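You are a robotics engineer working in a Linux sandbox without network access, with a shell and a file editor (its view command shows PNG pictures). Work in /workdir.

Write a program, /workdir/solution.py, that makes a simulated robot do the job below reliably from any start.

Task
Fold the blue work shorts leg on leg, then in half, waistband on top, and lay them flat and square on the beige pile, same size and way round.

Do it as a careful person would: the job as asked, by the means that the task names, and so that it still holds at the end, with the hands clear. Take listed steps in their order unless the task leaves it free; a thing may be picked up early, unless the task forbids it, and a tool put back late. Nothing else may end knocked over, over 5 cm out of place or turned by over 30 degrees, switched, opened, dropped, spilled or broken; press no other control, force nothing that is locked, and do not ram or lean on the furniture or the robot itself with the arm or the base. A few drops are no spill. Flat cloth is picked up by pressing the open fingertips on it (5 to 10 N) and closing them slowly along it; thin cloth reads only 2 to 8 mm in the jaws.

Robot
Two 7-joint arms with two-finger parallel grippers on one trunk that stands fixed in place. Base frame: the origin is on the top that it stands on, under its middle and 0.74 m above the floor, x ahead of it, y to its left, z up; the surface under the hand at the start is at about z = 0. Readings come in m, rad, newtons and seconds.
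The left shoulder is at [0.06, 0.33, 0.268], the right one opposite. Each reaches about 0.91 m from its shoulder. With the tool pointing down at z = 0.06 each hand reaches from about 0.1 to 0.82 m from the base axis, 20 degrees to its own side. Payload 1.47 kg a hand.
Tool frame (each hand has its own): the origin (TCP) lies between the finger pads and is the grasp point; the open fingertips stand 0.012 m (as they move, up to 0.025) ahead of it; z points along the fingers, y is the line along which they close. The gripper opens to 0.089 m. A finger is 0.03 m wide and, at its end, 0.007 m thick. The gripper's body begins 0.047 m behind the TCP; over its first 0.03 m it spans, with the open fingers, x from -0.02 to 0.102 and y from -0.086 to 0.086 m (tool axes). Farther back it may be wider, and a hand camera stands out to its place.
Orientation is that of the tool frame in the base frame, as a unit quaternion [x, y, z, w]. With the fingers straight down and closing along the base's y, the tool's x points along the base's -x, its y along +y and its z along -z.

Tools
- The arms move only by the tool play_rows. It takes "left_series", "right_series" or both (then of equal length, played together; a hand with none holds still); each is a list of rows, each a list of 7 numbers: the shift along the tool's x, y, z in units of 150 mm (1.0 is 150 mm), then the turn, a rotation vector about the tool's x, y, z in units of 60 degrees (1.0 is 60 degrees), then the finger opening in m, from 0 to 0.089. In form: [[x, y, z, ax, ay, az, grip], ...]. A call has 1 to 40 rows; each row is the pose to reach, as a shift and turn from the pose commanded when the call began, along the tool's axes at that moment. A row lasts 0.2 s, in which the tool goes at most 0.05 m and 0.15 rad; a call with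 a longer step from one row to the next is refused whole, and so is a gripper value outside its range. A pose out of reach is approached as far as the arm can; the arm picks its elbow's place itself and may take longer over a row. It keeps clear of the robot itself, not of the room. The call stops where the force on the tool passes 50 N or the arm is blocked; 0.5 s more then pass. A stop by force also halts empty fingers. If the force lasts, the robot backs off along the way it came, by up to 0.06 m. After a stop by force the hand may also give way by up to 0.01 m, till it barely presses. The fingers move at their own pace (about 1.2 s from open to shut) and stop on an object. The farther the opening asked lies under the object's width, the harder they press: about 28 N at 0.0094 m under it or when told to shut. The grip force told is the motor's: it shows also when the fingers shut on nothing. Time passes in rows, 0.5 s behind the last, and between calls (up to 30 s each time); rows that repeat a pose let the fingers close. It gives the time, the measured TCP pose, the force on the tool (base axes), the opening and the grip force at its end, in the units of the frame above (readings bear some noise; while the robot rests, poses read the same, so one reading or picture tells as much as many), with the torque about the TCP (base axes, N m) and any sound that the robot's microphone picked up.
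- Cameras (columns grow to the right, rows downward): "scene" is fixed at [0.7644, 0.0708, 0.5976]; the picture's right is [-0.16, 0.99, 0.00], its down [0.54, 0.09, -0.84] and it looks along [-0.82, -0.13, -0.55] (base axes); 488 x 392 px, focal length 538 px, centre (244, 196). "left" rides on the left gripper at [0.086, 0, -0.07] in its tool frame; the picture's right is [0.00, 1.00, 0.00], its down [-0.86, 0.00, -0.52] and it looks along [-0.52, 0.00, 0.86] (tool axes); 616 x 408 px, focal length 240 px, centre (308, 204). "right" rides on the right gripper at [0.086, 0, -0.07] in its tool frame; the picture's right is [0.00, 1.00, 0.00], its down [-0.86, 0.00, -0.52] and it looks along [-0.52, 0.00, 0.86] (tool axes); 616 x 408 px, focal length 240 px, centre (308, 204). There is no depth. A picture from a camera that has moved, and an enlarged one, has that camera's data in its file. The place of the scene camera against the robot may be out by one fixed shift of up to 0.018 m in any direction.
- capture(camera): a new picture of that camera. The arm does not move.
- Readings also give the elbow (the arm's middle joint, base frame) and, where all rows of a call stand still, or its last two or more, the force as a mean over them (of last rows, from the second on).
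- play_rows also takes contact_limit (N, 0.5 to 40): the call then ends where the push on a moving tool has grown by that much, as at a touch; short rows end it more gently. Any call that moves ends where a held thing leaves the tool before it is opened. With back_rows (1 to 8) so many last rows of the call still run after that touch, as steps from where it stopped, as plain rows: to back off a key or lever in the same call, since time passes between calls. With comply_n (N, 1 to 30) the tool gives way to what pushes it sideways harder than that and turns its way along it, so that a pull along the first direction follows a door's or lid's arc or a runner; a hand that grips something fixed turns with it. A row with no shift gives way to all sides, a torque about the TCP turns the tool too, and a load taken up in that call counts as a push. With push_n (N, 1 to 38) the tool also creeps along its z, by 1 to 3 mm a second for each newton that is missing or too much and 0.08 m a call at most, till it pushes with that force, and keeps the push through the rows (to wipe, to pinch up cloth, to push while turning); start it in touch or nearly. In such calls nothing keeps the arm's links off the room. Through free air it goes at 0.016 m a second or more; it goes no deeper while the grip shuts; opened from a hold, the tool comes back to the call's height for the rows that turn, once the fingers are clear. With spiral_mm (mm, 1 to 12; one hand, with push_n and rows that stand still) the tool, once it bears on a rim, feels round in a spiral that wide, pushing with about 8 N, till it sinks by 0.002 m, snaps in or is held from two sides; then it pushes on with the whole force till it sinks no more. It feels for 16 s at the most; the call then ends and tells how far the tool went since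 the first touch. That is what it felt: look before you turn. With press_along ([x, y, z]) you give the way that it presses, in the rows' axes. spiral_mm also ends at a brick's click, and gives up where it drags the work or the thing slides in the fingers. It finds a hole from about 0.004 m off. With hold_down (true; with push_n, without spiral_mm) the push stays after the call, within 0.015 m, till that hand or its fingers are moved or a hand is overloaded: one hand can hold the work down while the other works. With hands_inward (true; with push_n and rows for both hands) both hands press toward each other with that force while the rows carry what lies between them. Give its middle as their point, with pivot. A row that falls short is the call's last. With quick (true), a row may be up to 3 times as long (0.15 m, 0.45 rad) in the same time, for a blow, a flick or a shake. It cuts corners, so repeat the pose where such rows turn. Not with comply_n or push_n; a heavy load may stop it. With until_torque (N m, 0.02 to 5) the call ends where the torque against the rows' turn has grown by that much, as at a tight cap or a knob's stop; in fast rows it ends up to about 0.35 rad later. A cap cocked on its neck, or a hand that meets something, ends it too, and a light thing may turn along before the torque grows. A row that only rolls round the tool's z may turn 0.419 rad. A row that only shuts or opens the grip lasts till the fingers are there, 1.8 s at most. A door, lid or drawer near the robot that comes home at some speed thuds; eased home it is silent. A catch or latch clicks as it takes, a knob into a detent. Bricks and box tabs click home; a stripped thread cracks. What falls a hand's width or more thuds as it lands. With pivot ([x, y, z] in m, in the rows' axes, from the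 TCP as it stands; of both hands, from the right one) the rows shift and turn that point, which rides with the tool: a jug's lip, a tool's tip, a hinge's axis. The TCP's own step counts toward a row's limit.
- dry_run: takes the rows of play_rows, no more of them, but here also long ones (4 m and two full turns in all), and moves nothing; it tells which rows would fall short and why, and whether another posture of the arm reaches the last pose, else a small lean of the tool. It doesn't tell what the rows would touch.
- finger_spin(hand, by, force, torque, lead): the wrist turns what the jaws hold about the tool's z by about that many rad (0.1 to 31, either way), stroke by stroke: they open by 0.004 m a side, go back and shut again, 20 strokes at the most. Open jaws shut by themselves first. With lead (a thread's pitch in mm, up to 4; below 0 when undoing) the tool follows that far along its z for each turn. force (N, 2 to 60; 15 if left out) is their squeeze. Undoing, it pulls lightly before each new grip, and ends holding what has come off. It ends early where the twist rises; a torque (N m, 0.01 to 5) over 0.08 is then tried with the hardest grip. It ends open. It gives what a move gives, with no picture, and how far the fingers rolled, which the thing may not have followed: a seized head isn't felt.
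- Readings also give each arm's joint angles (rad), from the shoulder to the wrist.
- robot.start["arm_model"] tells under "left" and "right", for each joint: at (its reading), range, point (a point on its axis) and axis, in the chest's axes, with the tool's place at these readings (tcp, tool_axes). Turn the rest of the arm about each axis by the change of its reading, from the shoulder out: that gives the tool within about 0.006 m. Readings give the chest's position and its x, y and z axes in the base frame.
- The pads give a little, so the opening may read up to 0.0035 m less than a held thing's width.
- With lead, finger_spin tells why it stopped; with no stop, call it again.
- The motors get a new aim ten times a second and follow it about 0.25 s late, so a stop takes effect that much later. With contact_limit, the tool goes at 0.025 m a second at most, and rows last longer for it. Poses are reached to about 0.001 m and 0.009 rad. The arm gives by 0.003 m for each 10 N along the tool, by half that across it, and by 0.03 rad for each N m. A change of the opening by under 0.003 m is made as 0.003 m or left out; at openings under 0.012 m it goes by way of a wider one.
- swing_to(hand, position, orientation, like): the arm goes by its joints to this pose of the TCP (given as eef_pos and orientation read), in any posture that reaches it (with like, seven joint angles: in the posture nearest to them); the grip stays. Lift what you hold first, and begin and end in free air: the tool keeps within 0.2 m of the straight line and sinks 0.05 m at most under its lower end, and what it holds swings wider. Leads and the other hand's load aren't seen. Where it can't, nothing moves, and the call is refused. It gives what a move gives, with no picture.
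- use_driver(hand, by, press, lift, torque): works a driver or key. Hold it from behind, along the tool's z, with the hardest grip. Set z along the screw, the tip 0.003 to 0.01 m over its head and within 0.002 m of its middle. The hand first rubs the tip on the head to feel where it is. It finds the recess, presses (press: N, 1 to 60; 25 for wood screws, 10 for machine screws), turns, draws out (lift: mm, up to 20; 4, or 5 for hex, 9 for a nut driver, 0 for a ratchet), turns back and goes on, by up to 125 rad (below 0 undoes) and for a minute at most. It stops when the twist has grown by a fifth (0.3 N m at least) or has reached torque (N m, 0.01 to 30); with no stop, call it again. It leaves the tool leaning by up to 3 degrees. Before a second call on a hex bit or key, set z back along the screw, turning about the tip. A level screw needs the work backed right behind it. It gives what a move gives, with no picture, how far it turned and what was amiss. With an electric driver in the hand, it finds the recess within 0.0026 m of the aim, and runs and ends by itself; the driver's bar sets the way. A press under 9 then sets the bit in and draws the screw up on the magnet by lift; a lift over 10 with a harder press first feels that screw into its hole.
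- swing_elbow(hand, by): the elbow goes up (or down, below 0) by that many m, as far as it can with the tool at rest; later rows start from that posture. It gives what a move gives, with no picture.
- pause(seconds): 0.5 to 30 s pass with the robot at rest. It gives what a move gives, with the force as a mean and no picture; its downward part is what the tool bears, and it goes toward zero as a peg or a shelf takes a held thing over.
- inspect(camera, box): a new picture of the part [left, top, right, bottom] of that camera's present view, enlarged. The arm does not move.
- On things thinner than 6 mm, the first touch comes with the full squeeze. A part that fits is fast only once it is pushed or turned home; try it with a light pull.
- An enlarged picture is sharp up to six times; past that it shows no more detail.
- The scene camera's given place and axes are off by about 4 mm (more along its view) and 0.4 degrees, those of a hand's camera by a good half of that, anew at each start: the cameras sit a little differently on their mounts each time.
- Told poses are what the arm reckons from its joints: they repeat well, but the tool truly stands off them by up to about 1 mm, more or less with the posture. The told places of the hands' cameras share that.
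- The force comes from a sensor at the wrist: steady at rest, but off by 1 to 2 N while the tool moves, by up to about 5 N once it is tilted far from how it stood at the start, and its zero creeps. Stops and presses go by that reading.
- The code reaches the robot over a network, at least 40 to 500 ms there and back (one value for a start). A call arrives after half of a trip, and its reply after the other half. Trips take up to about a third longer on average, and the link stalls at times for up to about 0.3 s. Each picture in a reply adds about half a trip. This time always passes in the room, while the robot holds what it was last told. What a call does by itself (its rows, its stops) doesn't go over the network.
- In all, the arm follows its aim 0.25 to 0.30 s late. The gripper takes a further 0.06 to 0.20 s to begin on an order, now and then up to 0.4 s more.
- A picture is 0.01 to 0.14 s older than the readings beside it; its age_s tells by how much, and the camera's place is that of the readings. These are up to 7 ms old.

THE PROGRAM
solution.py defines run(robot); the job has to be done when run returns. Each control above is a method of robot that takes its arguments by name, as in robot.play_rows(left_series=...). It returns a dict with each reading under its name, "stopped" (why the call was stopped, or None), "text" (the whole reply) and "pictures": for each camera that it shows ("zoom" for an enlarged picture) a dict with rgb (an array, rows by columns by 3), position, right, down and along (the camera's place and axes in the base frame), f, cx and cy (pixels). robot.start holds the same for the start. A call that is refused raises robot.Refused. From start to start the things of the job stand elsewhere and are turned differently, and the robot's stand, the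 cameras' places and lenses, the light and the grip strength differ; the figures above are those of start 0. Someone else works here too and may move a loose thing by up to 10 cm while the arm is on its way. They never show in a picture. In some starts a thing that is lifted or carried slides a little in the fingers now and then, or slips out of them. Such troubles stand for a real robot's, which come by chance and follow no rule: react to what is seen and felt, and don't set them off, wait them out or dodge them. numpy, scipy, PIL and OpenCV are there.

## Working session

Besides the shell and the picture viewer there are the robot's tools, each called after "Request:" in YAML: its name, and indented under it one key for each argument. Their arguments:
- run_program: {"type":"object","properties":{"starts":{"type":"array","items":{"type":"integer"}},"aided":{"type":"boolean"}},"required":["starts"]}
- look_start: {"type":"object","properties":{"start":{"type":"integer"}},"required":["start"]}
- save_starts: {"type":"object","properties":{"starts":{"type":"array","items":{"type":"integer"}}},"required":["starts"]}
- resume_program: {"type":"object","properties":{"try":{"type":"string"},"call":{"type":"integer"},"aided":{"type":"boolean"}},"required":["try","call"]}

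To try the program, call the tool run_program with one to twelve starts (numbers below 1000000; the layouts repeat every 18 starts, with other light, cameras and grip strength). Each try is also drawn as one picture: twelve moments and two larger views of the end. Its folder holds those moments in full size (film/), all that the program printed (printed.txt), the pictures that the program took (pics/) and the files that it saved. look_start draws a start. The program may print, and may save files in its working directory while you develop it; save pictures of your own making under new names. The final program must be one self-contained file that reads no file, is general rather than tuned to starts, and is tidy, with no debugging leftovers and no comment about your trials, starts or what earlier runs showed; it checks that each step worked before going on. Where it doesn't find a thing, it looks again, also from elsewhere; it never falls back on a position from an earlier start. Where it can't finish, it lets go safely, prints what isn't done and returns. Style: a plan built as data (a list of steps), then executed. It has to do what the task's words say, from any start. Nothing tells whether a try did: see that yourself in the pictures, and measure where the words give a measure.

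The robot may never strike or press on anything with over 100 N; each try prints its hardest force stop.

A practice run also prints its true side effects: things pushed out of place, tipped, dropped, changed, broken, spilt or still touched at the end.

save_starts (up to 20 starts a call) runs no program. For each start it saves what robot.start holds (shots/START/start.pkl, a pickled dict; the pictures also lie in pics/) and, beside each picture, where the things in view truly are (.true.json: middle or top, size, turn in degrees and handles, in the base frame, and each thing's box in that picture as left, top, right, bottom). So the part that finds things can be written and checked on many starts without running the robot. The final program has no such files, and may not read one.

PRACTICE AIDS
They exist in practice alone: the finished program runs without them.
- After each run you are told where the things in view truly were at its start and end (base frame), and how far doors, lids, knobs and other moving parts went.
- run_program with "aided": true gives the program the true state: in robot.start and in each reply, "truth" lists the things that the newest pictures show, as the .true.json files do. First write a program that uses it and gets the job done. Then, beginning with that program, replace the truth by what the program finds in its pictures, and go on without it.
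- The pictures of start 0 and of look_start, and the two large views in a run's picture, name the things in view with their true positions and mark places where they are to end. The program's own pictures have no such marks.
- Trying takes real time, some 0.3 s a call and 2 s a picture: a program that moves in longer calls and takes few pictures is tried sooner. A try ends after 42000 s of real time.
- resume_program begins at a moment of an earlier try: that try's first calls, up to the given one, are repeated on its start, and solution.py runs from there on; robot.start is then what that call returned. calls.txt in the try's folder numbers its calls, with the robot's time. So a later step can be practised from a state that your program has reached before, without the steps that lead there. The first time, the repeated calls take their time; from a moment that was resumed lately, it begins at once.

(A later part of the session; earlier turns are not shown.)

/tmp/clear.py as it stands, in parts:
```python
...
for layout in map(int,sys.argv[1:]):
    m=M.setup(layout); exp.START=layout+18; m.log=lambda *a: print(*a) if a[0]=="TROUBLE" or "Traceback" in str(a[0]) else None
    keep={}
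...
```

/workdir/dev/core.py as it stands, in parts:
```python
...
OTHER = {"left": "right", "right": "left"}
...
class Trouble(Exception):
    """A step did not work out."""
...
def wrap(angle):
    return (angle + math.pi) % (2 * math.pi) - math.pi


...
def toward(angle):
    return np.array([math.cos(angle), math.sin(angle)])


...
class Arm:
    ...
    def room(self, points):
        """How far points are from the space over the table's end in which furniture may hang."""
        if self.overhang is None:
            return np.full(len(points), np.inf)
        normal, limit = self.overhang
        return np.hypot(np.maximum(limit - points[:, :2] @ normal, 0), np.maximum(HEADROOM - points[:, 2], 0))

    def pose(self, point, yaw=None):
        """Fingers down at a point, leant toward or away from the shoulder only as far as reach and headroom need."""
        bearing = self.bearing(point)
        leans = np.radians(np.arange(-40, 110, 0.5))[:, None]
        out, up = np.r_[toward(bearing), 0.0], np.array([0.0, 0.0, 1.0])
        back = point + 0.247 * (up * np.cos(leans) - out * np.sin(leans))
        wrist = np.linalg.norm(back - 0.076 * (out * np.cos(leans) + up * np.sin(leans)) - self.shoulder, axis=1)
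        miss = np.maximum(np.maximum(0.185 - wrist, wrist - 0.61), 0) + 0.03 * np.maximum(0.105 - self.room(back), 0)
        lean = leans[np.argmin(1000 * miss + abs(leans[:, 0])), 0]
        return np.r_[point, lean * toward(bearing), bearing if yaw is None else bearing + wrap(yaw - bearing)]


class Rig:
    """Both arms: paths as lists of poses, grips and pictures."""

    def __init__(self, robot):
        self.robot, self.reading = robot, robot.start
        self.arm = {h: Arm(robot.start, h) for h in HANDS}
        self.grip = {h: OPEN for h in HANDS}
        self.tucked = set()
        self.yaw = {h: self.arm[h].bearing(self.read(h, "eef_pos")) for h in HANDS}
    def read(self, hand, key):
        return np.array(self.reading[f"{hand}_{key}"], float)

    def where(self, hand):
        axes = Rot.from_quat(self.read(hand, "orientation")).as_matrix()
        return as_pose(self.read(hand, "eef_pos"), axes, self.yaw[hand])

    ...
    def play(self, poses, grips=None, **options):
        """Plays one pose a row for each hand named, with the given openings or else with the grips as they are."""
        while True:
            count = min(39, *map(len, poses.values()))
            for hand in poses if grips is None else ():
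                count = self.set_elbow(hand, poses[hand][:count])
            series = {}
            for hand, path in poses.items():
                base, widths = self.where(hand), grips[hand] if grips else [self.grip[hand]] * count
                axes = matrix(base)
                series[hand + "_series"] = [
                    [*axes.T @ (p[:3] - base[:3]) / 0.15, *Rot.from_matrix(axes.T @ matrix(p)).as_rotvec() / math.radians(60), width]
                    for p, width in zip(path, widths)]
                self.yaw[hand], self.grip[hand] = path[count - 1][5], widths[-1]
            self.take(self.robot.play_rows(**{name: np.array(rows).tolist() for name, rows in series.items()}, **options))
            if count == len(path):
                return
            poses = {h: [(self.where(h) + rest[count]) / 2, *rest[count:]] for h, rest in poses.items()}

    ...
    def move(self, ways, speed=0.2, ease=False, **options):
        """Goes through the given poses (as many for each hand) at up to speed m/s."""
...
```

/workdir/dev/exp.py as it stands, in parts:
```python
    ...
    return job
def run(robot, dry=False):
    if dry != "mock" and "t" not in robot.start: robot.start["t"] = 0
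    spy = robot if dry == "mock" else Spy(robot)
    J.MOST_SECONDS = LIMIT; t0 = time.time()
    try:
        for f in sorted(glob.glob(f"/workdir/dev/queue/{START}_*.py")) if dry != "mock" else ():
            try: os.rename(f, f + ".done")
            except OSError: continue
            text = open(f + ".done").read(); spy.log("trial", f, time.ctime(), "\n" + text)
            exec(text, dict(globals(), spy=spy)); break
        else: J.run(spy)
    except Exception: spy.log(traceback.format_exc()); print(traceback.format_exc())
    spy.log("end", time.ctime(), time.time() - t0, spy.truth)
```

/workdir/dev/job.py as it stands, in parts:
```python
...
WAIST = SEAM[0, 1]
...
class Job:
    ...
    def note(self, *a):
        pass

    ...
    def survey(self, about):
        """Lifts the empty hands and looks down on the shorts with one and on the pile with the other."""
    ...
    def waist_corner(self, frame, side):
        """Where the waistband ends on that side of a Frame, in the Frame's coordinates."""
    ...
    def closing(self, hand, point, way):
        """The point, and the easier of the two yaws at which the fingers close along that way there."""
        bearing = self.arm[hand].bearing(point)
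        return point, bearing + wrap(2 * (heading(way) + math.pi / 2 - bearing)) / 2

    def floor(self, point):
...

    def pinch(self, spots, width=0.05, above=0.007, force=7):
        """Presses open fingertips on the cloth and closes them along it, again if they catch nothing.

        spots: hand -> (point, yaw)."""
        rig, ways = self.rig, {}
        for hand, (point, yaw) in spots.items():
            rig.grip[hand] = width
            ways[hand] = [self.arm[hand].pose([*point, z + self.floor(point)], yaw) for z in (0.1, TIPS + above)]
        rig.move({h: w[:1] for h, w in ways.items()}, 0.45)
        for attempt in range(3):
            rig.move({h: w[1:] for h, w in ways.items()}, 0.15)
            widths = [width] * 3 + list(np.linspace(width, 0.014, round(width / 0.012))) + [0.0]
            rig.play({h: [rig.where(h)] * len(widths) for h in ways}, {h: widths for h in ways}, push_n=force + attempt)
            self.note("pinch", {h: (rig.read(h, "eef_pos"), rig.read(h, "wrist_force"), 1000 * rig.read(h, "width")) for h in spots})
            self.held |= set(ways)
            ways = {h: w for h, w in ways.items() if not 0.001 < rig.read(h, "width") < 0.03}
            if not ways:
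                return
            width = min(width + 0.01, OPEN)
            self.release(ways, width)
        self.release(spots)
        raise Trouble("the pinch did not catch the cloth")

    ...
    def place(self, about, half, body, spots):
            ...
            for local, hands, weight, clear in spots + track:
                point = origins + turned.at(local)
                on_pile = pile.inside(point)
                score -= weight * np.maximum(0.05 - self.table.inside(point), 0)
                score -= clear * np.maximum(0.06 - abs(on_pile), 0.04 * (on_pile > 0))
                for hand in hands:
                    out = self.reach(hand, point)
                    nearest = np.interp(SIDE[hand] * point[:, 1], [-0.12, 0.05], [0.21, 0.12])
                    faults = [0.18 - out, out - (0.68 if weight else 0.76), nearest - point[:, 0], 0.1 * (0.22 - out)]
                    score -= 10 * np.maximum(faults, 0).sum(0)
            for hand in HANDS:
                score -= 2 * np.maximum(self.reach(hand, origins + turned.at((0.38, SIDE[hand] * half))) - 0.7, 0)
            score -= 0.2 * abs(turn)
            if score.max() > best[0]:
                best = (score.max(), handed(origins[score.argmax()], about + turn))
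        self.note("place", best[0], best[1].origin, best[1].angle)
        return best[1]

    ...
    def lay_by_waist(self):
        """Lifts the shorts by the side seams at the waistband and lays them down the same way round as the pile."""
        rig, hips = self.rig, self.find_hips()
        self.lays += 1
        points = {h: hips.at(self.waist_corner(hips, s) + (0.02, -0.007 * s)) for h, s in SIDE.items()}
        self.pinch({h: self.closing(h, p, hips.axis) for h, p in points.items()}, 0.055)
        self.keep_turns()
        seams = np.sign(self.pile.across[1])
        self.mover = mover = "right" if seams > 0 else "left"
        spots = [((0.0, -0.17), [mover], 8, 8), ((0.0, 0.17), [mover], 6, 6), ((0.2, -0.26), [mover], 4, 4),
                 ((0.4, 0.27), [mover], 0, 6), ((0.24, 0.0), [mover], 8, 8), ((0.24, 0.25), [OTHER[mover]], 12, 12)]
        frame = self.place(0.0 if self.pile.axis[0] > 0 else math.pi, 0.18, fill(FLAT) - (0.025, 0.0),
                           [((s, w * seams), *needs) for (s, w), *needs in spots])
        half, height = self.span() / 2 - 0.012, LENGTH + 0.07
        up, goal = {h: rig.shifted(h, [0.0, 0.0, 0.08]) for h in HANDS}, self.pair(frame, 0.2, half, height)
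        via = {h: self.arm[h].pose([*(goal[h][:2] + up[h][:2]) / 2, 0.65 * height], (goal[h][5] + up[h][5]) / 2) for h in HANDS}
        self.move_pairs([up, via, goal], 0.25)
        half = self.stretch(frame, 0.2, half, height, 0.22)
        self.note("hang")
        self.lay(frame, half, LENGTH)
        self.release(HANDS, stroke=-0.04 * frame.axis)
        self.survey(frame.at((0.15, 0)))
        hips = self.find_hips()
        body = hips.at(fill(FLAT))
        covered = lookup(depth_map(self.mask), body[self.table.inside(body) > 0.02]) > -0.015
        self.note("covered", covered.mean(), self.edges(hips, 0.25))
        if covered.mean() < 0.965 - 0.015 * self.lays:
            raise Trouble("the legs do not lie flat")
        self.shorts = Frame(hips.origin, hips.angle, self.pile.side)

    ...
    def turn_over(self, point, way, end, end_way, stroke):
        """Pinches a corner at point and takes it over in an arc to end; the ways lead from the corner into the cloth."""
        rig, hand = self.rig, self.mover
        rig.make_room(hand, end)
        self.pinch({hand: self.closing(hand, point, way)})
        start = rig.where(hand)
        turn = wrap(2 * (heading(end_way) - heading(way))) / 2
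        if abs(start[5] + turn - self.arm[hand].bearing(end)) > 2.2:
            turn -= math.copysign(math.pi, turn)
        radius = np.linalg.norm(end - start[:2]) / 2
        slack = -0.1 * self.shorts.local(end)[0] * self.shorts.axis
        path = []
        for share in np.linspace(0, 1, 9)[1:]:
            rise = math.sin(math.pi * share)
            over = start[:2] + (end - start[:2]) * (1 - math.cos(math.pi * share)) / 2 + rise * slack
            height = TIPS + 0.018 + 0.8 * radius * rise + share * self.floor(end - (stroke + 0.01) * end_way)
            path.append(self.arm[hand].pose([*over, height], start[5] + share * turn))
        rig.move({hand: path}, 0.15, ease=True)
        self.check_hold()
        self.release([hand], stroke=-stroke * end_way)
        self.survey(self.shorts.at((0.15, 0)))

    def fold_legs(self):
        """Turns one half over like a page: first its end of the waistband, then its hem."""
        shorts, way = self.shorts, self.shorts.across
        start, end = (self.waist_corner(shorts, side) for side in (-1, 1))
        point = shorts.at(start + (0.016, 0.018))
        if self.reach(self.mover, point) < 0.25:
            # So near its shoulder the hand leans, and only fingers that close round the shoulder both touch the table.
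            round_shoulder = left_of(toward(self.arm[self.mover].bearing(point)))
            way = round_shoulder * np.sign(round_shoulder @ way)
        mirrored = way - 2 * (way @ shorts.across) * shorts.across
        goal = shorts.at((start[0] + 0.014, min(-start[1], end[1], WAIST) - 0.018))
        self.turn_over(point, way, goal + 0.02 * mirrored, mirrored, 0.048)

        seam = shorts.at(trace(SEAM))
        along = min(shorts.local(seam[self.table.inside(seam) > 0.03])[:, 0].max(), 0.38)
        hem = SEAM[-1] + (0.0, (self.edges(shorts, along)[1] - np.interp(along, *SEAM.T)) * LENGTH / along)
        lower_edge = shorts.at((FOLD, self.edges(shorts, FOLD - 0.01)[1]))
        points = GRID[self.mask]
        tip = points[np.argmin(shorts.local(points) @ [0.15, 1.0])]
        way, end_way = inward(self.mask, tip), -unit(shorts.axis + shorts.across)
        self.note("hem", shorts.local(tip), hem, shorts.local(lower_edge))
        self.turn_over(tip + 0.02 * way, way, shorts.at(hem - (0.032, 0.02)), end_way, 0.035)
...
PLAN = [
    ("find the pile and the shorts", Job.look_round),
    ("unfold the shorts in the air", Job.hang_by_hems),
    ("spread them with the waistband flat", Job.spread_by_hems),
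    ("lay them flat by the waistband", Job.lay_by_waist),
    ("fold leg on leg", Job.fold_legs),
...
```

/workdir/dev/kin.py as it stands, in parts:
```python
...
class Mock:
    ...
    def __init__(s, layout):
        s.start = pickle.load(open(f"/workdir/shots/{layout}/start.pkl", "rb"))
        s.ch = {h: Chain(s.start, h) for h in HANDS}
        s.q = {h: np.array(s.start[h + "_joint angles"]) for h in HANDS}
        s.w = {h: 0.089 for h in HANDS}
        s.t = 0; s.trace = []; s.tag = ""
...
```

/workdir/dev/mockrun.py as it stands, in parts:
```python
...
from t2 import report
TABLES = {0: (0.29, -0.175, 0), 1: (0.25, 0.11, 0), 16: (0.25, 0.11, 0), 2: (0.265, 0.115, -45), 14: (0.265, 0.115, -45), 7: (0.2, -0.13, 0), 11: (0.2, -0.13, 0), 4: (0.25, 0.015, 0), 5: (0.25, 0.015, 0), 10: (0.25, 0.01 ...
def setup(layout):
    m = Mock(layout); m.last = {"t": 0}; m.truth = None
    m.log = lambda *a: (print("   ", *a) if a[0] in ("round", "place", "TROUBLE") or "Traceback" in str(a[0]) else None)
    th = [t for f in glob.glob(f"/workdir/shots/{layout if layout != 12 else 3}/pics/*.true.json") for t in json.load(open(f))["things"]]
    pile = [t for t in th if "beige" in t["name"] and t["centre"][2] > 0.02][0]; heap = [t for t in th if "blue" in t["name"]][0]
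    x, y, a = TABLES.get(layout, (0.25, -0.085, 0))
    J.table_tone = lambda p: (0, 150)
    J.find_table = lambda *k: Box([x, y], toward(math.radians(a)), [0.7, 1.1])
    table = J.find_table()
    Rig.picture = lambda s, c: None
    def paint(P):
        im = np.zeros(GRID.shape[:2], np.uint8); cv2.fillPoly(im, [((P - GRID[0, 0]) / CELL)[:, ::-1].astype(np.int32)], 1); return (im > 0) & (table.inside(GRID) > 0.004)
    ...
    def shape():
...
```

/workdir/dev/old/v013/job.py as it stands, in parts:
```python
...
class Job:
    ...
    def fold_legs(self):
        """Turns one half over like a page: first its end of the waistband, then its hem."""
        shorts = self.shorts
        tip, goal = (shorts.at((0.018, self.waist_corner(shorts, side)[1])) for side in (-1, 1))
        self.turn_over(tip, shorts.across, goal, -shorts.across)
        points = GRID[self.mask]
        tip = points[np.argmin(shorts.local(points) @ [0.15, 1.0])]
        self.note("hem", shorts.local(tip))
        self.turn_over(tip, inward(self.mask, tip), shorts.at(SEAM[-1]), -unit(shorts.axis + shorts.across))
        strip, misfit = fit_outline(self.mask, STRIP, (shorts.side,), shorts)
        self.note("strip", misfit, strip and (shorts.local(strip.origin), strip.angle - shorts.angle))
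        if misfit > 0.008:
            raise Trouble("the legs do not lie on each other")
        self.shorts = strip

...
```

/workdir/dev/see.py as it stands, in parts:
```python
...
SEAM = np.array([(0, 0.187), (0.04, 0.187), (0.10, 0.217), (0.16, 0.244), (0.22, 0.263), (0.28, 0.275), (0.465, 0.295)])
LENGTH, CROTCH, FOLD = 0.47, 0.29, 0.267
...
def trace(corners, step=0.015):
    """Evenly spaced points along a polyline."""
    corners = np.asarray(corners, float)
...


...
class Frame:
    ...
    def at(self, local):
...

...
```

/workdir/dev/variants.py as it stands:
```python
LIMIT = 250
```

```bash
cd /workdir; python3 - <<'E'
s=open('dev/core.py').read()
old=s[s.index('    def pose(self, point, yaw=None):'):s.index('class Rig:')]
new='''    def pose(self, point, yaw=None, level=False):
        """Fingers down at a point, leant toward or away from the shoulder only as far as reach and headroom need.
        With level, they lean about the line along which they close, so that both tips meet the table."""
        bearing = self.bearing(point)
        yaw = bearing if yaw is None else bearing + wrap(yaw - bearing)
        slant = wrap(2 * (yaw - bearing)) / 2
        leans, up = np.radians(np.arange(-40, 110, 0.5))[:, None], np.array([0.0, 0.0, 1.0])
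        out, way = (np.r_[toward(bearing + turn), 0.0] for turn in (0.0, slant if level and abs(slant) < 1.0 else 0.0))
        back = point + 0.247 * (up * np.cos(leans) - way * np.sin(leans))
        wrist = np.linalg.norm(back - 0.076 * (out * np.cos(leans) + up * np.sin(leans)) - self.shoulder, axis=1)
        miss = np.maximum(np.maximum(0.185 - wrist, wrist - 0.61), 0) + 0.03 * np.maximum(0.105 - self.room(back), 0)
        return np.r_[point, leans[np.argmin(1000 * miss + abs(leans[:, 0])), 0] * way[:2], yaw]


'''
s=s.replace(old,new)
s=s.replace('''            if count == len(path):
                return
''','''            if grips is None and any(np.linalg.norm((self.where(h) - p[count - 1])[:3]) > 0.045 for h, p in poses.items()):
                raise Trouble("a hand fell short of its place")
            if count == len(path):
                return
''')
open('dev/core.py','w').write(s)
s=open('dev/job.py').read()
s=s.replace('''pose([*point, z + self.floor(point)], yaw) for z''','''pose([*point, z + self.floor(point)], yaw, True) for z''')
s=s.replace('''path.append(self.arm[hand].pose([*over, height], start[5] + share * turn))''','''path.append(self.arm[hand].pose([*over, height], start[5] + share * turn, share < 0.5))''')
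old=s[s.index('        shorts, way = self.shorts, self.shorts.across'):s.index('        seam = shorts.at(trace(SEAM))')]
new='''        shorts = self.shorts
        start, end = (self.waist_corner(shorts, side) for side in (-1, 1))
        goal = shorts.at((start[0] + 0.014, min(-start[1], end[1], WAIST) - 0.038))
        self.turn_over(shorts.at(start + (0.016, 0.018)), shorts.across, goal, -shorts.across, 0.048)

'''
s=s.replace(old,new)
s=s.replace('''                    faults = [0.18 - out, out - (0.68 if weight else 0.76), nearest - point[:, 0], 0.1 * (0.22 - out)]
''','''                    farthest, easiest = (0.68, 0.28) if weight else (0.76, 0.22)
                    faults = [0.18 - out, out - farthest, nearest - point[:, 0], 0.12 * (easiest - out)]
''')
s=s.replace('''        spots = [((0.0, -0.17), [mover], 8, 8), ((0.0, 0.17), [mover], 6, 6), ((0.2, -0.26), [mover], 4, 4),
                 ((0.4, 0.27), [mover], 0, 6), ((0.24, 0.0), [mover], 8, 8), ((0.24, 0.25), [OTHER[mover]], 12, 12)]
''','''        spots = [((-0.02, -0.17), [mover], 8, 8), ((-0.02, 0.0), [mover], 1, 1), ((-0.02, 0.17), [mover], 6, 6),
                 ((0.2, -0.26), [mover], 4, 4), ((0.4, 0.27), [mover], 0, 6),
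                 ((0.24, 0.0), [mover], 8, 8), ((0.24, 0.25), [OTHER[mover]], 12, 12)]
''')
open('dev/job.py','w').write(s)
s=open('dev/mockrun.py').read()
s=s.replace("10: (0.25, 0.015, 0)}","10: (0.25, 0.015, 0), 12: (0.25, 0.015, 0)}").replace("{layout if layout != 12 else 3}","{layout}")
open('dev/mockrun.py','w').write(s)
E
ls shots; ls shots/12 shots/12/pics; cat dev/kin.py | head -40
```

```text
0
1
10
11
115
12
13
133
14
15
151
16
162
164
165
166
169
17
173
178
187
191
2
25
29
3
4
43
47
5
6
61
65
7
79
8
9
97
shots/12:
pics
start.pkl

shots/12/pics:
000_left.json
000_left.png
000_left.true.json
000_right.json
000_right.png
000_right.true.json
000_scene.json
000_scene.png
000_scene.true.json
"""kinematic stand-in for the robot: least-norm tracking of rows"""
import sys, pickle, math
sys.path.insert(0, "/workdir/dev")
import numpy as np
from scipy.spatial.transform import Rotation as Rot
from base import Chain, HANDS
class Refused(Exception): pass
def track(ch, q, p, R, n=4):
    for it in range(n):
        pe, Re, P, A = ch.fk(q)
        e = np.r_[p - pe, 0.3 * Rot.from_matrix(R @ Re.T).as_rotvec()]
        J = np.r_[np.cross(A, pe - P).T, 0.3 * A.T]
        dq = J.T @ np.linalg.solve(J @ J.T + 1e-4 * np.eye(6), e)
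        q = np.clip(q + dq * min(1, 0.2 / max(abs(dq).max(), 1e-9)), ch.range[:, 0], ch.range[:, 1])
        if np.linalg.norm(e) < 5e-4: break
    pe, Re, P, A = ch.fk(q)
    return q, np.linalg.norm(np.r_[p - pe, 0.3 * Rot.from_matrix(R @ Re.T).as_rotvec()])
class Mock:
    Refused = Refused
    def __init__(s, layout):
        s.start = pickle.load(open(f"/workdir/shots/{layout}/start.pkl", "rb"))
        s.ch = {h: Chain(s.start, h) for h in HANDS}
        s.q = {h: np.array(s.start[h + "_joint angles"]) for h in HANDS}
        s.w = {h: 0.089 for h in HANDS}
        s.t = 0; s.trace = []; s.tag = ""
    def reply(s):
        r = dict(stopped=None, text="", t=round(s.t, 1), pictures={})
        for h in HANDS:
            p, R, P, A = s.ch[h].fk(s.q[h])
            r.update({h + "_eef_pos": list(p), h + "_orientation": list(Rot.from_matrix(R).as_quat()), h + "_wrist_force": [0, 0, 0], h + "_width": max(s.w[h], 0.007),
                      h + "_grip_force": 0, h + "_joint angles": list(s.q[h]), h + "_elbow": list(P[3])})
        return r
    def play_rows(s, left_series=None, right_series=None, quick=False, **kw):
        ser = {h: v for h, v in (("left", left_series), ("right", right_series)) if v}
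        assert len({len(v) for v in ser.values()}) == 1
        n = len(next(iter(ser.values()))); assert 1 <= n <= 40
        base = {h: s.ch[h].fk(s.q[h])[:2] for h in ser}; prev = dict(base); k = 3 if quick else 1
        for i in range(n):
            err = {}
            for h, v in ser.items():
```

```bash
cd /workdir; sed -i 's/m.log=lambda \*a: print(\*a) if a\[0\]=="TROUBLE"/m.log=lambda *a: print(*a) if a[0] in ("TROUBLE","place")/' /tmp/clear.py; (N=2 python3 /tmp/clear.py 0 1 2 3 4 5 6 7 8 > /tmp/c1.txt 2>&1 &  N=2 python3 /tmp/clear.py 9 10 11 12 13 14 15 16 17 > /tmp/c2.txt 2>&1; wait); cat /tmp/c1.txt /tmp/c2.txt | cut -c1-330
```

```text
LAYOUT 0 set() t 178 ['place 0.5704942195516445 [0.24 0.1 ] 0.0', 'place 0.22979296258669077 [0.58 0.1 ] 3.2288591161895095', 'Done: the shorts lie folded on the pile.'] swings 0
   l round r0.781@0 p0.22 e0.000 q-0.5 | hang r0.703@18 p0.24 e0.000 q0.4 | wide r0.716@60 p0.30 e0.000 q0.4 | waist r0.728@106 p0.29 e0.000 q0.6 | legs r0.490@148 p0.16 e0.000 q1.0 | pile r0.442@164 p0.16 e0.000 q0.7
   r round r0.211@3 p0.22 e0.000 q-0.5 | hang r0.214@22 p0.23 e0.000 q0.3 | wide r0.252@76 p0.23 e0.000 q0.5 | waist r0.252@103 p0.21 e0.000 q0.8 | legs r0.195@145 p0.29 e0.000 q-0.2 | pile r0.150@164 p0.18 e0.000 q-0.1
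LAYOUT 1 set() t 186 ['place 0.5900571789711545 [ 0.19 -0.18] 0.0', 'place 0.39743521996911796 [ 0.27 -0.15] 0.2617993877991494', 'Done: the shorts lie folded on the pile.'] swings 0
   l round r0.203@13 p0.14 e0.000 q0.1 | hang r0.178@29 p0.23 e0.000 q0.2 | wide r0.203@83 p0.21 e0.000 q0.5 | waist r0.203@111 p0.18 e0.000 q0.6 | legs r0.147@134 p0.30 e0.000 q-0.2 | pile r0.115@172 p0.24 e0.000 q0.3
   r round r0.716@10 p0.22 e0.000 q-0.3 | hang r0.616@25 p0.24 e0.000 q0.4 | wide r0.689@67 p0.29 e0.000 q0.4 | waist r0.691@114 p0.29 e0.000 q0.5 | legs r0.459@156 p0.20 e0.000 q1.1 | pile r0.346@172 p0.15 e0.000 q0.9
LAYOUT 2 set() t 187 ['place -0.3194082719140373 [0.16 0.16] -0.08726646259971647', 'place 0.2071593997417977 [0.24 0.03] -0.6108652381980153', 'Done: the shorts lie folded on the pile.'] swings 0
   l round r0.229@14 p0.14 e0.000 q0.2 | hang r0.094@31 p0.25 e0.000 q0.2 | wide r0.077@75 p0.24 e0.000 q-0.1 | waist r0.229@111 p0.29 e0.000 q0.6 | legs r0.212@117 p0.31 e0.000 q-0.3 | pile r0.172@173 p0.31 e0.000 q0.6
   r round r0.604@11 p0.22 e0.000 q-0.3 | hang r0.501@27 p0.24 e0.000 q0.2 | wide r0.465@76 p0.19 e0.000 q0.3 | waist r0.499@90 p0.15 e0.000 q0.4 | legs r0.315@157 p0.16 e0.000 q1.1 | pile r0.344@184 p0.16 e0.000 q0.9
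LAYOUT 3 {'left'} t 204 ['place 0.7000000000000002 [ 0.15 -0.27] 0.0', 'place 0.37176077456301393 [ 0.3  -0.29] 0.17453292519943295', 'Done: the shorts lie folded on the pile.'] swings 9
   l round r0.066@1 p0.14 e0.000 q0.1 | hang r0.125@28 p0.10 e0.000 q-0.4 | wide r0.110@90 p0.12 e0.000 q-0.4 | waist r0.110@126 p0.09 e0.000 q-0.3 | legs r0.110@168 p0.15 e0.000 q-0.7 | pile r0.085@191 p0.15 e0.000 q-0.3
   r round r0.495@7 p0.09 e0.000 q-0.7 | hang r0.535@13 p0.24 e0.000 q0.5 | wide r0.639@93 p0.26 e0.000 q0.4 | waist r0.622@129 p0.30 e0.000 q0.5 | legs r0.407@171 p0.26 e0.000 q1.0 | pile r0.358@188 p0.18 e0.000 q0.5
LAYOUT 4 {'left'} t 202 ['place 0.6464803674323552 [ 0.15 -0.23] 0.0', 'place 0.37259154964685437 [ 0.31 -0.21] 0.08726646259971647', 'Done: the shorts lie folded on the pile.'] swings 9
   l round r0.159@1 p0.14 e0.000 q0.1 | hang r0.200@28 p0.10 e0.000 q-0.3 | wide r0.205@89 p0.10 e0.000 q-0.6 | waist r0.205@123 p0.10 e0.000 q-0.4 | legs r0.187@146 p0.15 e0.000 q-0.7 | pile r0.137@187 p0.13 e0.000 q-0.3
   r round r0.621@7 p0.20 e0.000 q-0.5 | hang r0.630@13 p0.24 e0.000 q0.6 | wide r0.692@74 p0.24 e0.000 q0.3 | waist r0.674@126 p0.33 e0.000 q0.5 | legs r0.486@168 p0.25 e0.000 q1.1 | pile r0.362@187 p0.14 e0.000 q0.4
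LAYOUT 5 {'left'} t 201 ['place 0.6641304347825941 [ 0.18 -0.21] 0.0', 'place 0.3663399141783317 [ 0.3  -0.26] 0.17453292519943295', 'Done: the shorts lie folded on the pile.'] swings 8
   l round r0.160@2 p0.14 e0.000 q0.3 | hang r0.191@29 p0.10 e0.000 q-0.3 | wide r0.213@90 p0.09 e0.000 q-0.6 | waist r0.213@123 p0.07 e0.000 q-0.4 | legs r0.193@146 p0.15 e0.000 q-0.7 | pile r0.177@186 p0.14 e0.000 q-0.5
   r round r0.621@8 p0.22 e0.000 q-0.4 | hang r0.630@14 p0.24 e0.000 q0.6 | wide r0.695@93 p0.26 e0.000 q0.4 | waist r0.700@126 p0.32 e0.000 q0.5 | legs r0.481@169 p0.25 e0.000 q1.0 | pile r0.423@185 p0.19 e0.000 q0.7
LAYOUT 6 {'left'} t 207 ['place 0.6591304347825964 [ 0.15 -0.32] 0.0', 'place 0.2782859533832712 [ 0.27 -0.36] 0.17453292519943295', 'Done: the shorts lie folded on the pile.'] swings 11
   l round r0.066@1 p0.14 e0.000 q0.3 | hang r0.129@71 p0.10 e0.000 q-0.3 | wide r0.109@92 p0.08 e0.000 q-0.4 | waist r0.109@125 p0.08 e0.000 q-0.4 | legs r0.109@167 p0.16 e0.000 q-0.7 | pile r0.109@201 p0.12 e0.000 q-0.3
   r round r0.521@7 p0.22 e0.000 q-0.4 | hang r0.537@13 p0.24 e0.000 q0.5 | wide r0.657@95 p0.29 e0.000 q0.5 | waist r0.648@124 p0.26 e0.000 q0.5 | legs r0.432@167 p0.28 e0.000 q0.9 | pile r0.444@192 p0.20 e0.000 q0.6
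LAYOUT 7 {'left'} t 210 ['place 0.7000000000000002 [ 0.15 -0.32] 0.0', 'place 0.23773125370503678 [ 0.25 -0.27] 0.0', 'Done: the shorts lie folded on the pile.'] swings 12
   l round r0.040@1 p0.14 e0.000 q0.1 | hang r0.082@67 p0.10 e0.000 q-0.3 | wide r0.073@92 p0.11 e0.000 q-0.3 | waist r0.078@127 p0.08 e0.000 q-0.4 | legs r0.080@169 p0.16 e0.000 q-0.7 | pile r0.077@197 p0.12 e0.000 q-0.4
   r round r0.476@7 p0.22 e0.000 q-0.3 | hang r0.493@13 p0.23 e0.000 q0.5 | wide r0.602@90 p0.26 e0.000 q0.4 | waist r0.587@126 p0.28 e0.000 q0.3 | legs r0.392@172 p0.25 e0.000 q1.0 | pile r0.372@193 p0.16 e0.000 q0.6
LAYOUT 8 {'left'} t 207 ['place 0.6501771159318084 [ 0.15 -0.29] 0.0', 'place 0.3715712909619725 [ 0.3  -0.29] 0.17453292519943295', 'Done: the shorts lie folded on the pile.'] swings 10
   l round r0.067@1 p0.14 e0.000 q0.2 | hang r0.108@28 p0.10 e0.000 q-0.4 | wide r0.093@90 p0.11 e0.000 q-0.4 | waist r0.093@127 p0.09 e0.000 q-0.3 | legs r0.093@169 p0.15 e0.000 q-0.7 | pile r0.092@191 p0.11 e0.000 q-0.4
   r round r0.521@7 p0.22 e0.000 q-0.5 | hang r0.537@13 p0.24 e0.000 q0.5 | wide r0.631@88 p0.24 e0.000 q0.4 | waist r0.622@130 p0.29 e0.000 q0.5 | legs r0.407@172 p0.26 e0.000 q1.0 | pile r0.354@191 p0.12 e0.000 q0.4
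LAYOUT 9 {'left'} t 213 ['place 0.6782608695652045 [ 0.15 -0.29] 0.0', 'place 0.3397448249897912 [ 0.3 -0.3] 0.17453292519943295', 'Done: the shorts lie folded on the pile.'] swings 14
   l round r0.067@1 p0.14 e0.000 q0.2 | hang r0.117@28 p0.09 e0.000 q-0.4 | wide r0.097@96 p0.09 e0.000 q-0.7 | waist r0.097@129 p0.10 e0.000 q-0.3 | legs r0.097@171 p0.15 e0.000 q-0.7 | pile r0.097@207 p0.15 e0.000 q-0.4
   r round r0.521@7 p0.22 e0.000 q-0.4 | hang r0.538@13 p0.24 e0.000 q0.5 | wide r0.630@94 p0.24 e0.000 q0.4 | waist r0.634@132 p0.29 e0.000 q0.5 | legs r0.416@174 p0.27 e0.000 q1.0 | pile r0.414@197 p0.17 e0.000 q0.6
LAYOUT 10 {'left'} t 203 ['place 0.6648919761639723 [ 0.15 -0.21] 0.0', 'place 0.3730095473484103 [ 0.31 -0.21] 0.08726646259971647', 'Done: the shorts lie folded on the pile.'] swings 9
   l round r0.152@0 p0.14 e0.000 q0.1 | hang r0.191@29 p0.10 e0.000 q-0.3 | wide r0.211@90 p0.11 e0.000 q-0.5 | waist r0.211@123 p0.10 e0.000 q-0.4 | legs r0.187@146 p0.15 e0.000 q-0.7 | pile r0.122@187 p0.10 e0.000 q-0.4
   r round r0.621@7 p0.21 e0.000 q-0.5 | hang r0.628@13 p0.23 e0.000 q0.6 | wide r0.691@74 p0.24 e0.000 q0.3 | waist r0.674@126 p0.33 e0.000 q0.5 | legs r0.487@168 p0.25 e0.000 q1.1 | pile r0.341@187 p0.14 e0.000 q0.4
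LAYOUT 11 {'left'} t 212 ['place 0.6818018385742558 [ 0.15 -0.32] 0.0', 'place 0.23773125370503678 [ 0.25 -0.27] 0.0', 'Done: the shorts lie folded on the pile.'] swings 13
   l round r0.040@1 p0.14 e0.000 q0.2 | hang r0.091@58 p0.09 e0.000 q-0.4 | wide r0.076@94 p0.11 e0.000 q-0.3 | waist r0.080@130 p0.08 e0.000 q-0.3 | legs r0.080@172 p0.16 e0.000 q-0.7 | pile r0.073@196 p0.12 e0.000 q-0.5
   r round r0.476@7 p0.19 e0.000 q-0.7 | hang r0.492@13 p0.24 e0.000 q0.5 | wide r0.581@76 p0.26 e0.000 q0.4 | waist r0.587@129 p0.28 e0.000 q0.3 | legs r0.392@175 p0.25 e0.000 q1.0 | pile r0.313@195 p0.15 e0.000 q0.4
Traceback (most recent call last):
  File "/tmp/clear.py", line 6, in <module>
    m=M.setup(layout); exp.START=layout+18; m.log=lambda *a: print(*a) if a[0] in ("TROUBLE","place") or "Traceback" in str(a[0]) else None
  File "/workdir/dev/mockrun.py", line 13, in setup
    pile = [t for t in th if "beige" in t["name"] and t["centre"][2] > 0.02][0]; heap = [t for t in th if "blue" in t["name"]][0]
           ~~~~~~~~~~~~~~~~~~~~~~~~~~~~~~~~~~~~~~~~~~~~~~~~~~~~~~~~~~~~~~~~~^^^
IndexError: list index out of range
```

```bash
cd /workdir; sed -i 's/((0.2, -0.26), \[mover\], 4, 4)/((0.24, -0.26), [mover], 4, 4)/' dev/job.py
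python3 - <<'E'
s=open('/workdir/dev/mockrun.py').read()
s=s.replace('''pile = [t for t in th if "beige" in t["name"] and t["centre"][2] > 0.02][0]; heap = [t for t in th if "blue" in t["name"]][0]''','''pile = ([t for t in th if "beige" in t["name"] and t["centre"][2] > 0.02] + [dict(centre=[0.365, 0.359], yaw=95)])[0]; heap = ([t for t in th if "blue" in t["name"]] + [dict(centre=[0.33, -0.11])])[0]''')
open('/workdir/dev/mockrun.py','w').write(s)
E
(N=2 python3 /tmp/clear.py 0 1 2 3 4 5 6 7 8 > /tmp/c1.txt 2>&1 &  N=2 python3 /tmp/clear.py 9 10 11 12 13 14 15 16 17 > /tmp/c2.txt 2>&1; wait); cat /tmp/c1.txt /tmp/c2.txt | grep -v "^   r" | cut -c1-250
```

```text
LAYOUT 0 set() t 178 ['place 0.5704942195516445 [0.24 0.1 ] 0.0', 'place 0.21814704336410537 [0.58 0.1 ] 3.2288591161895095', 'Done: the shorts lie folded on the pile.'] swings 0
   l round r0.781@0 p0.22 e0.000 q-0.5 | hang r0.703@18 p0.24 e0.000 q0.4 | wide r0.716@60 p0.30 e0.000 q0.4 | waist r0.728@106 p0.29 e0.000 q0.6 | legs r0.490@148 p0.16 e0.000 q1.0 | pile r0.442@164 p0.16 e0.000 q0.7
LAYOUT 1 set() t 186 ['place 0.5900571789711545 [ 0.19 -0.18] 0.0', 'place 0.397081361697581 [ 0.25 -0.14] 0.17453292519943295', 'Done: the shorts lie folded on the pile.'] swings 0
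   l round r0.203@13 p0.14 e0.000 q0.1 | hang r0.178@29 p0.23 e0.000 q0.2 | wide r0.203@83 p0.21 e0.000 q0.5 | waist r0.203@111 p0.19 e0.000 q0.6 | legs r0.153@154 p0.30 e0.000 q-0.2 | pile r0.115@173 p0.25 e0.000 q0.3
LAYOUT 2 set() t 187 ['place -0.3194082719140373 [0.16 0.16] -0.08726646259971647', 'place 0.16187659371283053 [0.24 0.03] -0.6108652381980153', 'Done: the shorts lie folded on the pile.'] swings 0
   l round r0.229@14 p0.14 e0.000 q0.2 | hang r0.094@31 p0.25 e0.000 q0.2 | wide r0.077@75 p0.24 e0.000 q-0.1 | waist r0.229@111 p0.29 e0.000 q0.6 | legs r0.212@117 p0.31 e0.000 q-0.3 | pile r0.172@173 p0.31 e0.000 q0.6
LAYOUT 3 {'left'} t 205 ['place 0.7000000000000002 [ 0.15 -0.27] 0.0', 'place 0.3514030692193527 [ 0.28 -0.27] 0.08726646259971647', 'Done: the shorts lie folded on the pile.'] swings 10
   l round r0.066@1 p0.14 e0.000 q0.1 | hang r0.125@28 p0.10 e0.000 q-0.4 | wide r0.110@90 p0.12 e0.000 q-0.4 | waist r0.110@125 p0.08 e0.000 q-0.4 | legs r0.110@167 p0.15 e0.000 q-0.7 | pile r0.093@188 p0.15 e0.000 q-0.4
LAYOUT 4 {'left'} t 202 ['place 0.6464803674323552 [ 0.15 -0.23] 0.0', 'place 0.36721721910255956 [ 0.28 -0.2 ] 0.0', 'Done: the shorts lie folded on the pile.'] swings 9
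   l round r0.159@1 p0.14 e0.000 q0.1 | hang r0.200@28 p0.10 e0.000 q-0.3 | wide r0.205@89 p0.10 e0.000 q-0.6 | waist r0.205@123 p0.10 e0.000 q-0.4 | legs r0.198@146 p0.15 e0.000 q-0.7 | pile r0.137@186 p0.13 e0.000 q-0.3
LAYOUT 5 {'left'} t 201 ['place 0.6641304347825941 [ 0.18 -0.21] 0.0', 'place 0.361487505710795 [ 0.28 -0.21] 0.0', 'Done: the shorts lie folded on the pile.'] swings 8
   l round r0.160@2 p0.14 e0.000 q0.3 | hang r0.191@29 p0.10 e0.000 q-0.3 | wide r0.213@90 p0.09 e0.000 q-0.6 | waist r0.213@123 p0.11 e0.000 q-0.4 | legs r0.206@146 p0.15 e0.000 q-0.7 | pile r0.175@186 p0.16 e0.000 q-0.3
LAYOUT 6 {'left'} t 207 ['place 0.6591304347825964 [ 0.15 -0.32] 0.0', 'place 0.2782859533832712 [ 0.27 -0.36] 0.17453292519943295', 'Done: the shorts lie folded on the pile.'] swings 11
   l round r0.066@1 p0.14 e0.000 q0.3 | hang r0.129@71 p0.10 e0.000 q-0.3 | wide r0.109@92 p0.08 e0.000 q-0.4 | waist r0.109@125 p0.08 e0.000 q-0.4 | legs r0.109@167 p0.16 e0.000 q-0.7 | pile r0.109@201 p0.12 e0.000 q-0.3
LAYOUT 7 {'left'} t 210 ['place 0.7000000000000002 [ 0.15 -0.32] 0.0', 'place 0.23773125370503678 [ 0.25 -0.27] 0.0', 'Done: the shorts lie folded on the pile.'] swings 12
   l round r0.040@1 p0.14 e0.000 q0.1 | hang r0.082@67 p0.10 e0.000 q-0.3 | wide r0.073@92 p0.11 e0.000 q-0.3 | waist r0.078@127 p0.08 e0.000 q-0.4 | legs r0.080@169 p0.16 e0.000 q-0.7 | pile r0.077@197 p0.12 e0.000 q-0.4
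LAYOUT 8 {'left'} t 206 ['place 0.6501771159318084 [ 0.15 -0.29] 0.0', 'place 0.3433756807109544 [ 0.28 -0.27] 0.08726646259971647', 'Done: the shorts lie folded on the pile.'] swings 10
   l round r0.067@1 p0.14 e0.000 q0.2 | hang r0.108@28 p0.10 e0.000 q-0.4 | wide r0.093@90 p0.11 e0.000 q-0.4 | waist r0.093@126 p0.08 e0.000 q-0.4 | legs r0.093@168 p0.15 e0.000 q-0.7 | pile r0.091@190 p0.12 e0.000 q-0.4
LAYOUT 9 {'left'} t 216 ['place 0.6782608695652045 [ 0.15 -0.29] 0.0', 'place 0.3389876584997486 [ 0.28 -0.29] 0.08726646259971647', 'Done: the shorts lie folded on the pile.'] swings 15
   l round r0.067@1 p0.14 e0.000 q0.2 | hang r0.117@28 p0.09 e0.000 q-0.4 | wide r0.097@96 p0.09 e0.000 q-0.7 | waist r0.097@132 p0.10 e0.000 q-0.3 | legs r0.097@174 p0.16 e0.000 q-0.7 | pile r0.097@210 p0.15 e0.000 q-0.3
LAYOUT 10 {'left'} t 202 ['place 0.6648919761639723 [ 0.15 -0.21] 0.0', 'place 0.36760604019329846 [ 0.28 -0.2 ] 0.0', 'Done: the shorts lie folded on the pile.'] swings 9
   l round r0.152@0 p0.14 e0.000 q0.1 | hang r0.191@29 p0.10 e0.000 q-0.3 | wide r0.211@90 p0.11 e0.000 q-0.5 | waist r0.204@122 p0.10 e0.000 q-0.4 | legs r0.198@165 p0.15 e0.000 q-0.7 | pile r0.123@187 p0.10 e0.000 q-0.4
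LAYOUT 11 {'left'} t 212 ['place 0.6818018385742558 [ 0.15 -0.32] 0.0', 'place 0.23773125370503678 [ 0.25 -0.27] 0.0', 'Done: the shorts lie folded on the pile.'] swings 13
   l round r0.040@1 p0.14 e0.000 q0.2 | hang r0.091@58 p0.09 e0.000 q-0.4 | wide r0.076@94 p0.11 e0.000 q-0.3 | waist r0.080@130 p0.08 e0.000 q-0.3 | legs r0.080@172 p0.16 e0.000 q-0.7 | pile r0.073@196 p0.12 e0.000 q-0.5
LAYOUT 12 {'left'} t 201 ['place 0.6930019019385026 [ 0.19 -0.18] 0.0', 'place 0.38524463708890166 [ 0.28 -0.17] 0.0', 'Done: the shorts lie folded on the pile.'] swings 8
   l round r0.155@10 p0.14 e0.000 q0.2 | hang r0.133@28 p0.10 e0.000 q-0.4 | wide r0.155@94 p0.08 e0.000 q-0.7 | waist r0.155@123 p0.11 e0.000 q-0.4 | legs r0.155@165 p0.14 e0.000 q-0.7 | pile r0.129@186 p0.12 e0.000 q-0.3
LAYOUT 13 {'left'} t 216 ['place 0.6632608695652048 [ 0.15 -0.3 ] 0.0', 'place 0.3391000955330076 [ 0.28 -0.29] 0.08726646259971647', 'Done: the shorts lie folded on the pile.'] swings 14
   l round r0.067@1 p0.14 e0.000 q0.2 | hang r0.111@29 p0.09 e0.000 q-0.4 | wide r0.092@96 p0.11 e0.000 q-0.3 | waist r0.092@133 p0.10 e0.000 q-0.3 | legs r0.092@175 p0.16 e0.000 q-0.7 | pile r0.092@210 p0.12 e0.000 q-0.4
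LAYOUT 14 set() t 180 ['place -0.2561830965067965 [0.15 0.16] -0.08726646259971647', 'place 0.26738353303126117 [0.24 0.06] -0.6108652381980153', 'Done: the shorts lie folded on the pile.'] swings 0
   l round r0.212@6 p0.22 e0.000 q-0.3 | hang r0.101@23 p0.25 e0.000 q0.1 | wide r0.076@68 p0.24 e0.000 q-0.1 | waist r0.212@104 p0.30 e0.000 q0.6 | legs r0.194@110 p0.30 e0.000 q-0.2 | pile r0.135@166 p0.32 e0.000 q0.5
LAYOUT 15 {'left'} t 206 ['place 0.6647086761594634 [ 0.15 -0.29] 0.0', 'place 0.3388310766508314 [ 0.28 -0.29] 0.08726646259971647', 'Done: the shorts lie folded on the pile.'] swings 10
   l round r0.065@1 p0.14 e0.000 q0.1 | hang r0.116@28 p0.10 e0.000 q-0.4 | wide r0.096@90 p0.11 e0.000 q-0.4 | waist r0.096@126 p0.10 e0.000 q-0.3 | legs r0.096@168 p0.16 e0.000 q-0.7 | pile r0.085@189 p0.11 e0.000 q-0.4
LAYOUT 16 set() t 179 ['place 0.590130055288102 [ 0.19 -0.18] 0.0', 'place 0.38400821000783425 [ 0.27 -0.15] 0.08726646259971647', 'Done: the shorts lie folded on the pile.'] swings 0
   l round r0.189@0 p0.22 e0.000 q-0.3 | hang r0.187@22 p0.23 e0.000 q0.2 | wide r0.214@76 p0.22 e0.000 q0.5 | waist r0.202@104 p0.21 e0.000 q0.6 | legs r0.177@146 p0.30 e0.000 q-0.3 | pile r0.110@166 p0.27 e0.000 q0.4
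LAYOUT 17 {'left'} t 209 ['place 0.6999999999999871 [ 0.15 -0.29] 0.0', 'place 0.3210054309732223 [ 0.31 -0.21] 0.0', 'Done: the shorts lie folded on the pile.'] swings 9
   l round r0.066@1 p0.14 e0.000 q0.1 | hang r0.124@28 p0.10 e0.000 q-0.4 | wide r0.106@90 p0.11 e0.000 q-0.4 | waist r0.106@123 p0.11 e0.000 q-0.4 | legs r0.106@146 p0.15 e0.000 q-0.7 | pile r0.101@192 p0.14 e0.000 q-0.4
```

```bash
cd /workdir; ls runs/019_start208 | grep -v "^s[0-9]" | head -30; ls runs/019_start208/film runs/ | head -150 | tr '\n' ' '
```

```text
calls.txt
film
film.png
log.txt
pics
printed.txt
solution.py
state049.pk
state070.pk
state080.pk
state092.pk
state106.pk
runs/: 002_start1 003_start3 004_start3 005_start3 006_start0 006_start14 006_start3 007_start3 008_start0 008_start1 008_start10 008_start11 008_start14 008_start2 008_start4 008_start5 008_start6 008_start7 008_start8 008_start9 009_start1 009_start10 009_start16 009_start3 009_start4 009_start5 010_start1 010_start19 010_start37 010_start55 010_start73 010_start91 011_start110 011_start21 011_start43 011_start55 011_start76 011_start90 012_start126 012_start127 012_start129 012_start130 012_start133 012_start140 013_start144 013_start146 013_start147 013_start148 013_start151 013_start160 014_start127 015_start127 016_start162 016_start164 016_start165 016_start166 016_start169 016_start178 018_start169 018_start198 018_start203 018_start204 018_start206 018_start209 019_start187 019_start191 019_start207 019_start208 019_start210 019_start211  runs/019_start208/film: 00_0s.png 01_19s.png 02_37s.png 03_48s.png 04_66s.png 05_88s.png 06_107s.png 07_127s.png 08_155s.png 09_175s.png 10_214s.png 11_234s.png 
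```

```bash
cd /workdir; python3 - <<'E'
import cv2,numpy as np,glob
ims=[]
for r in ['019_start208','019_start211','018_start169','018_start206']:
    im=cv2.imread(f'runs/{r}/film.png'); print(im.shape)
    h=im.shape[0]; ims.append(im)
cv2.imwrite('/tmp/m.png',ims[0])
E
```

```text
(1000, 1280, 3)
(1000, 1280, 3)
(1000, 1280, 3)
(1000, 1280, 3)
```

View /tmp/m.png

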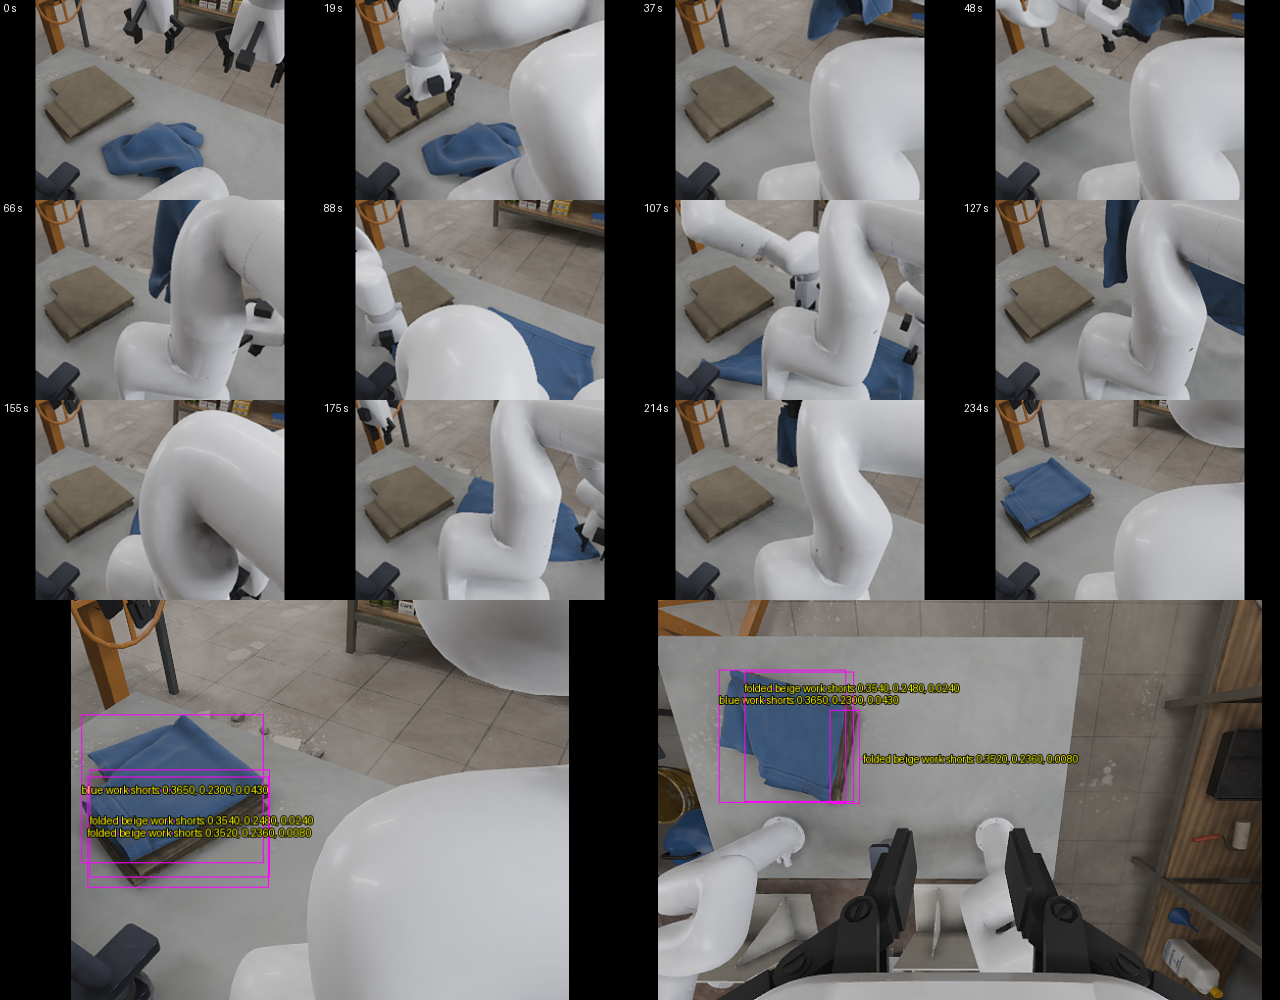

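```bash
cd /workdir; python3 - <<'E'
s=open('dev/exp.py').read()
s=s.replace('''def run(robot, dry=False):''','''KEEP = {}
_check = Job.check_result
def check_result(self):
    _check(self)
    if not PAT or not hasattr(self.rig.robot, "n"): return
    try:
        rig, h = self.rig, self.near
        rig.robot.tag = "pat"; rig.grip[h] = 0.07
        for w in (0.06, 0.225):
            p, yaw = self.closing(h, self.pile.at((FOLD - 0.025, w)), self.pile.across)
            rig.move({h: [self.arm[h].pose([*p, 0.15], yaw, True), self.arm[h].pose([*p, 0.085], yaw, True)]}, 0.2)
            rig.play({h: [rig.where(h)] * 8}, {h: [0.07] * 8}, push_n=8)
            rig.move({h: [self.arm[h].pose([*p, 0.13], yaw, True)]}, 0.1)
        self.survey(self.spot)
    except Exception: self.note(traceback.format_exc())
J.PLAN[-1] = (J.PLAN[-1][0], check_result)
def run(robot, dry=False):''')
open('dev/exp.py','w').write(s)
E
echo 'LIMIT=250; PAT=True' > dev/variants.py; N=2 python3 /tmp/clear.py 12 | cut -c1-200; mkdir -p dev/old/v020; cp dev/core.py dev/see.py dev/job.py dev/old/v020/; cat solution.py; python3 -c "print([(s,s%18) for s in (228,230,231,233,217,223)])"
```

```text
LAYOUT 12 {'left'} t 201 ['place 0.6930019019385026 [ 0.19 -0.18] 0.0', 'place 0.38524463708890166 [ 0.28 -0.17] 0.0', 'Done: the shorts lie folded on the pile.'] swings 8
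   l round r0.155@10 p0.14 e0.000 q0.2 | hang r0.133@28 p0.10 e0.000 q-0.4 | wide r0.155@94 p0.08 e0.000 q-0.7 | waist r0.155@123 p0.11 e0.000 q-0.4 | legs r0.155@165 p0.14 e0.000 q-0.7 | pile r0.129@
   r round r0.621@7 p0.22 e0.000 q-0.4 | hang r0.567@22 p0.24 e0.000 q0.5 | wide r0.645@78 p0.28 e0.000 q0.4 | waist r0.650@126 p0.32 e0.000 q0.5 | legs r0.463@168 p0.24 e0.000 q1.1 | pile r0.296@185 
import sys; sys.path.insert(0, "/workdir/dev")
from exp import run
[(228, 12), (230, 14), (231, 15), (233, 17), (217, 1), (223, 7)]
```

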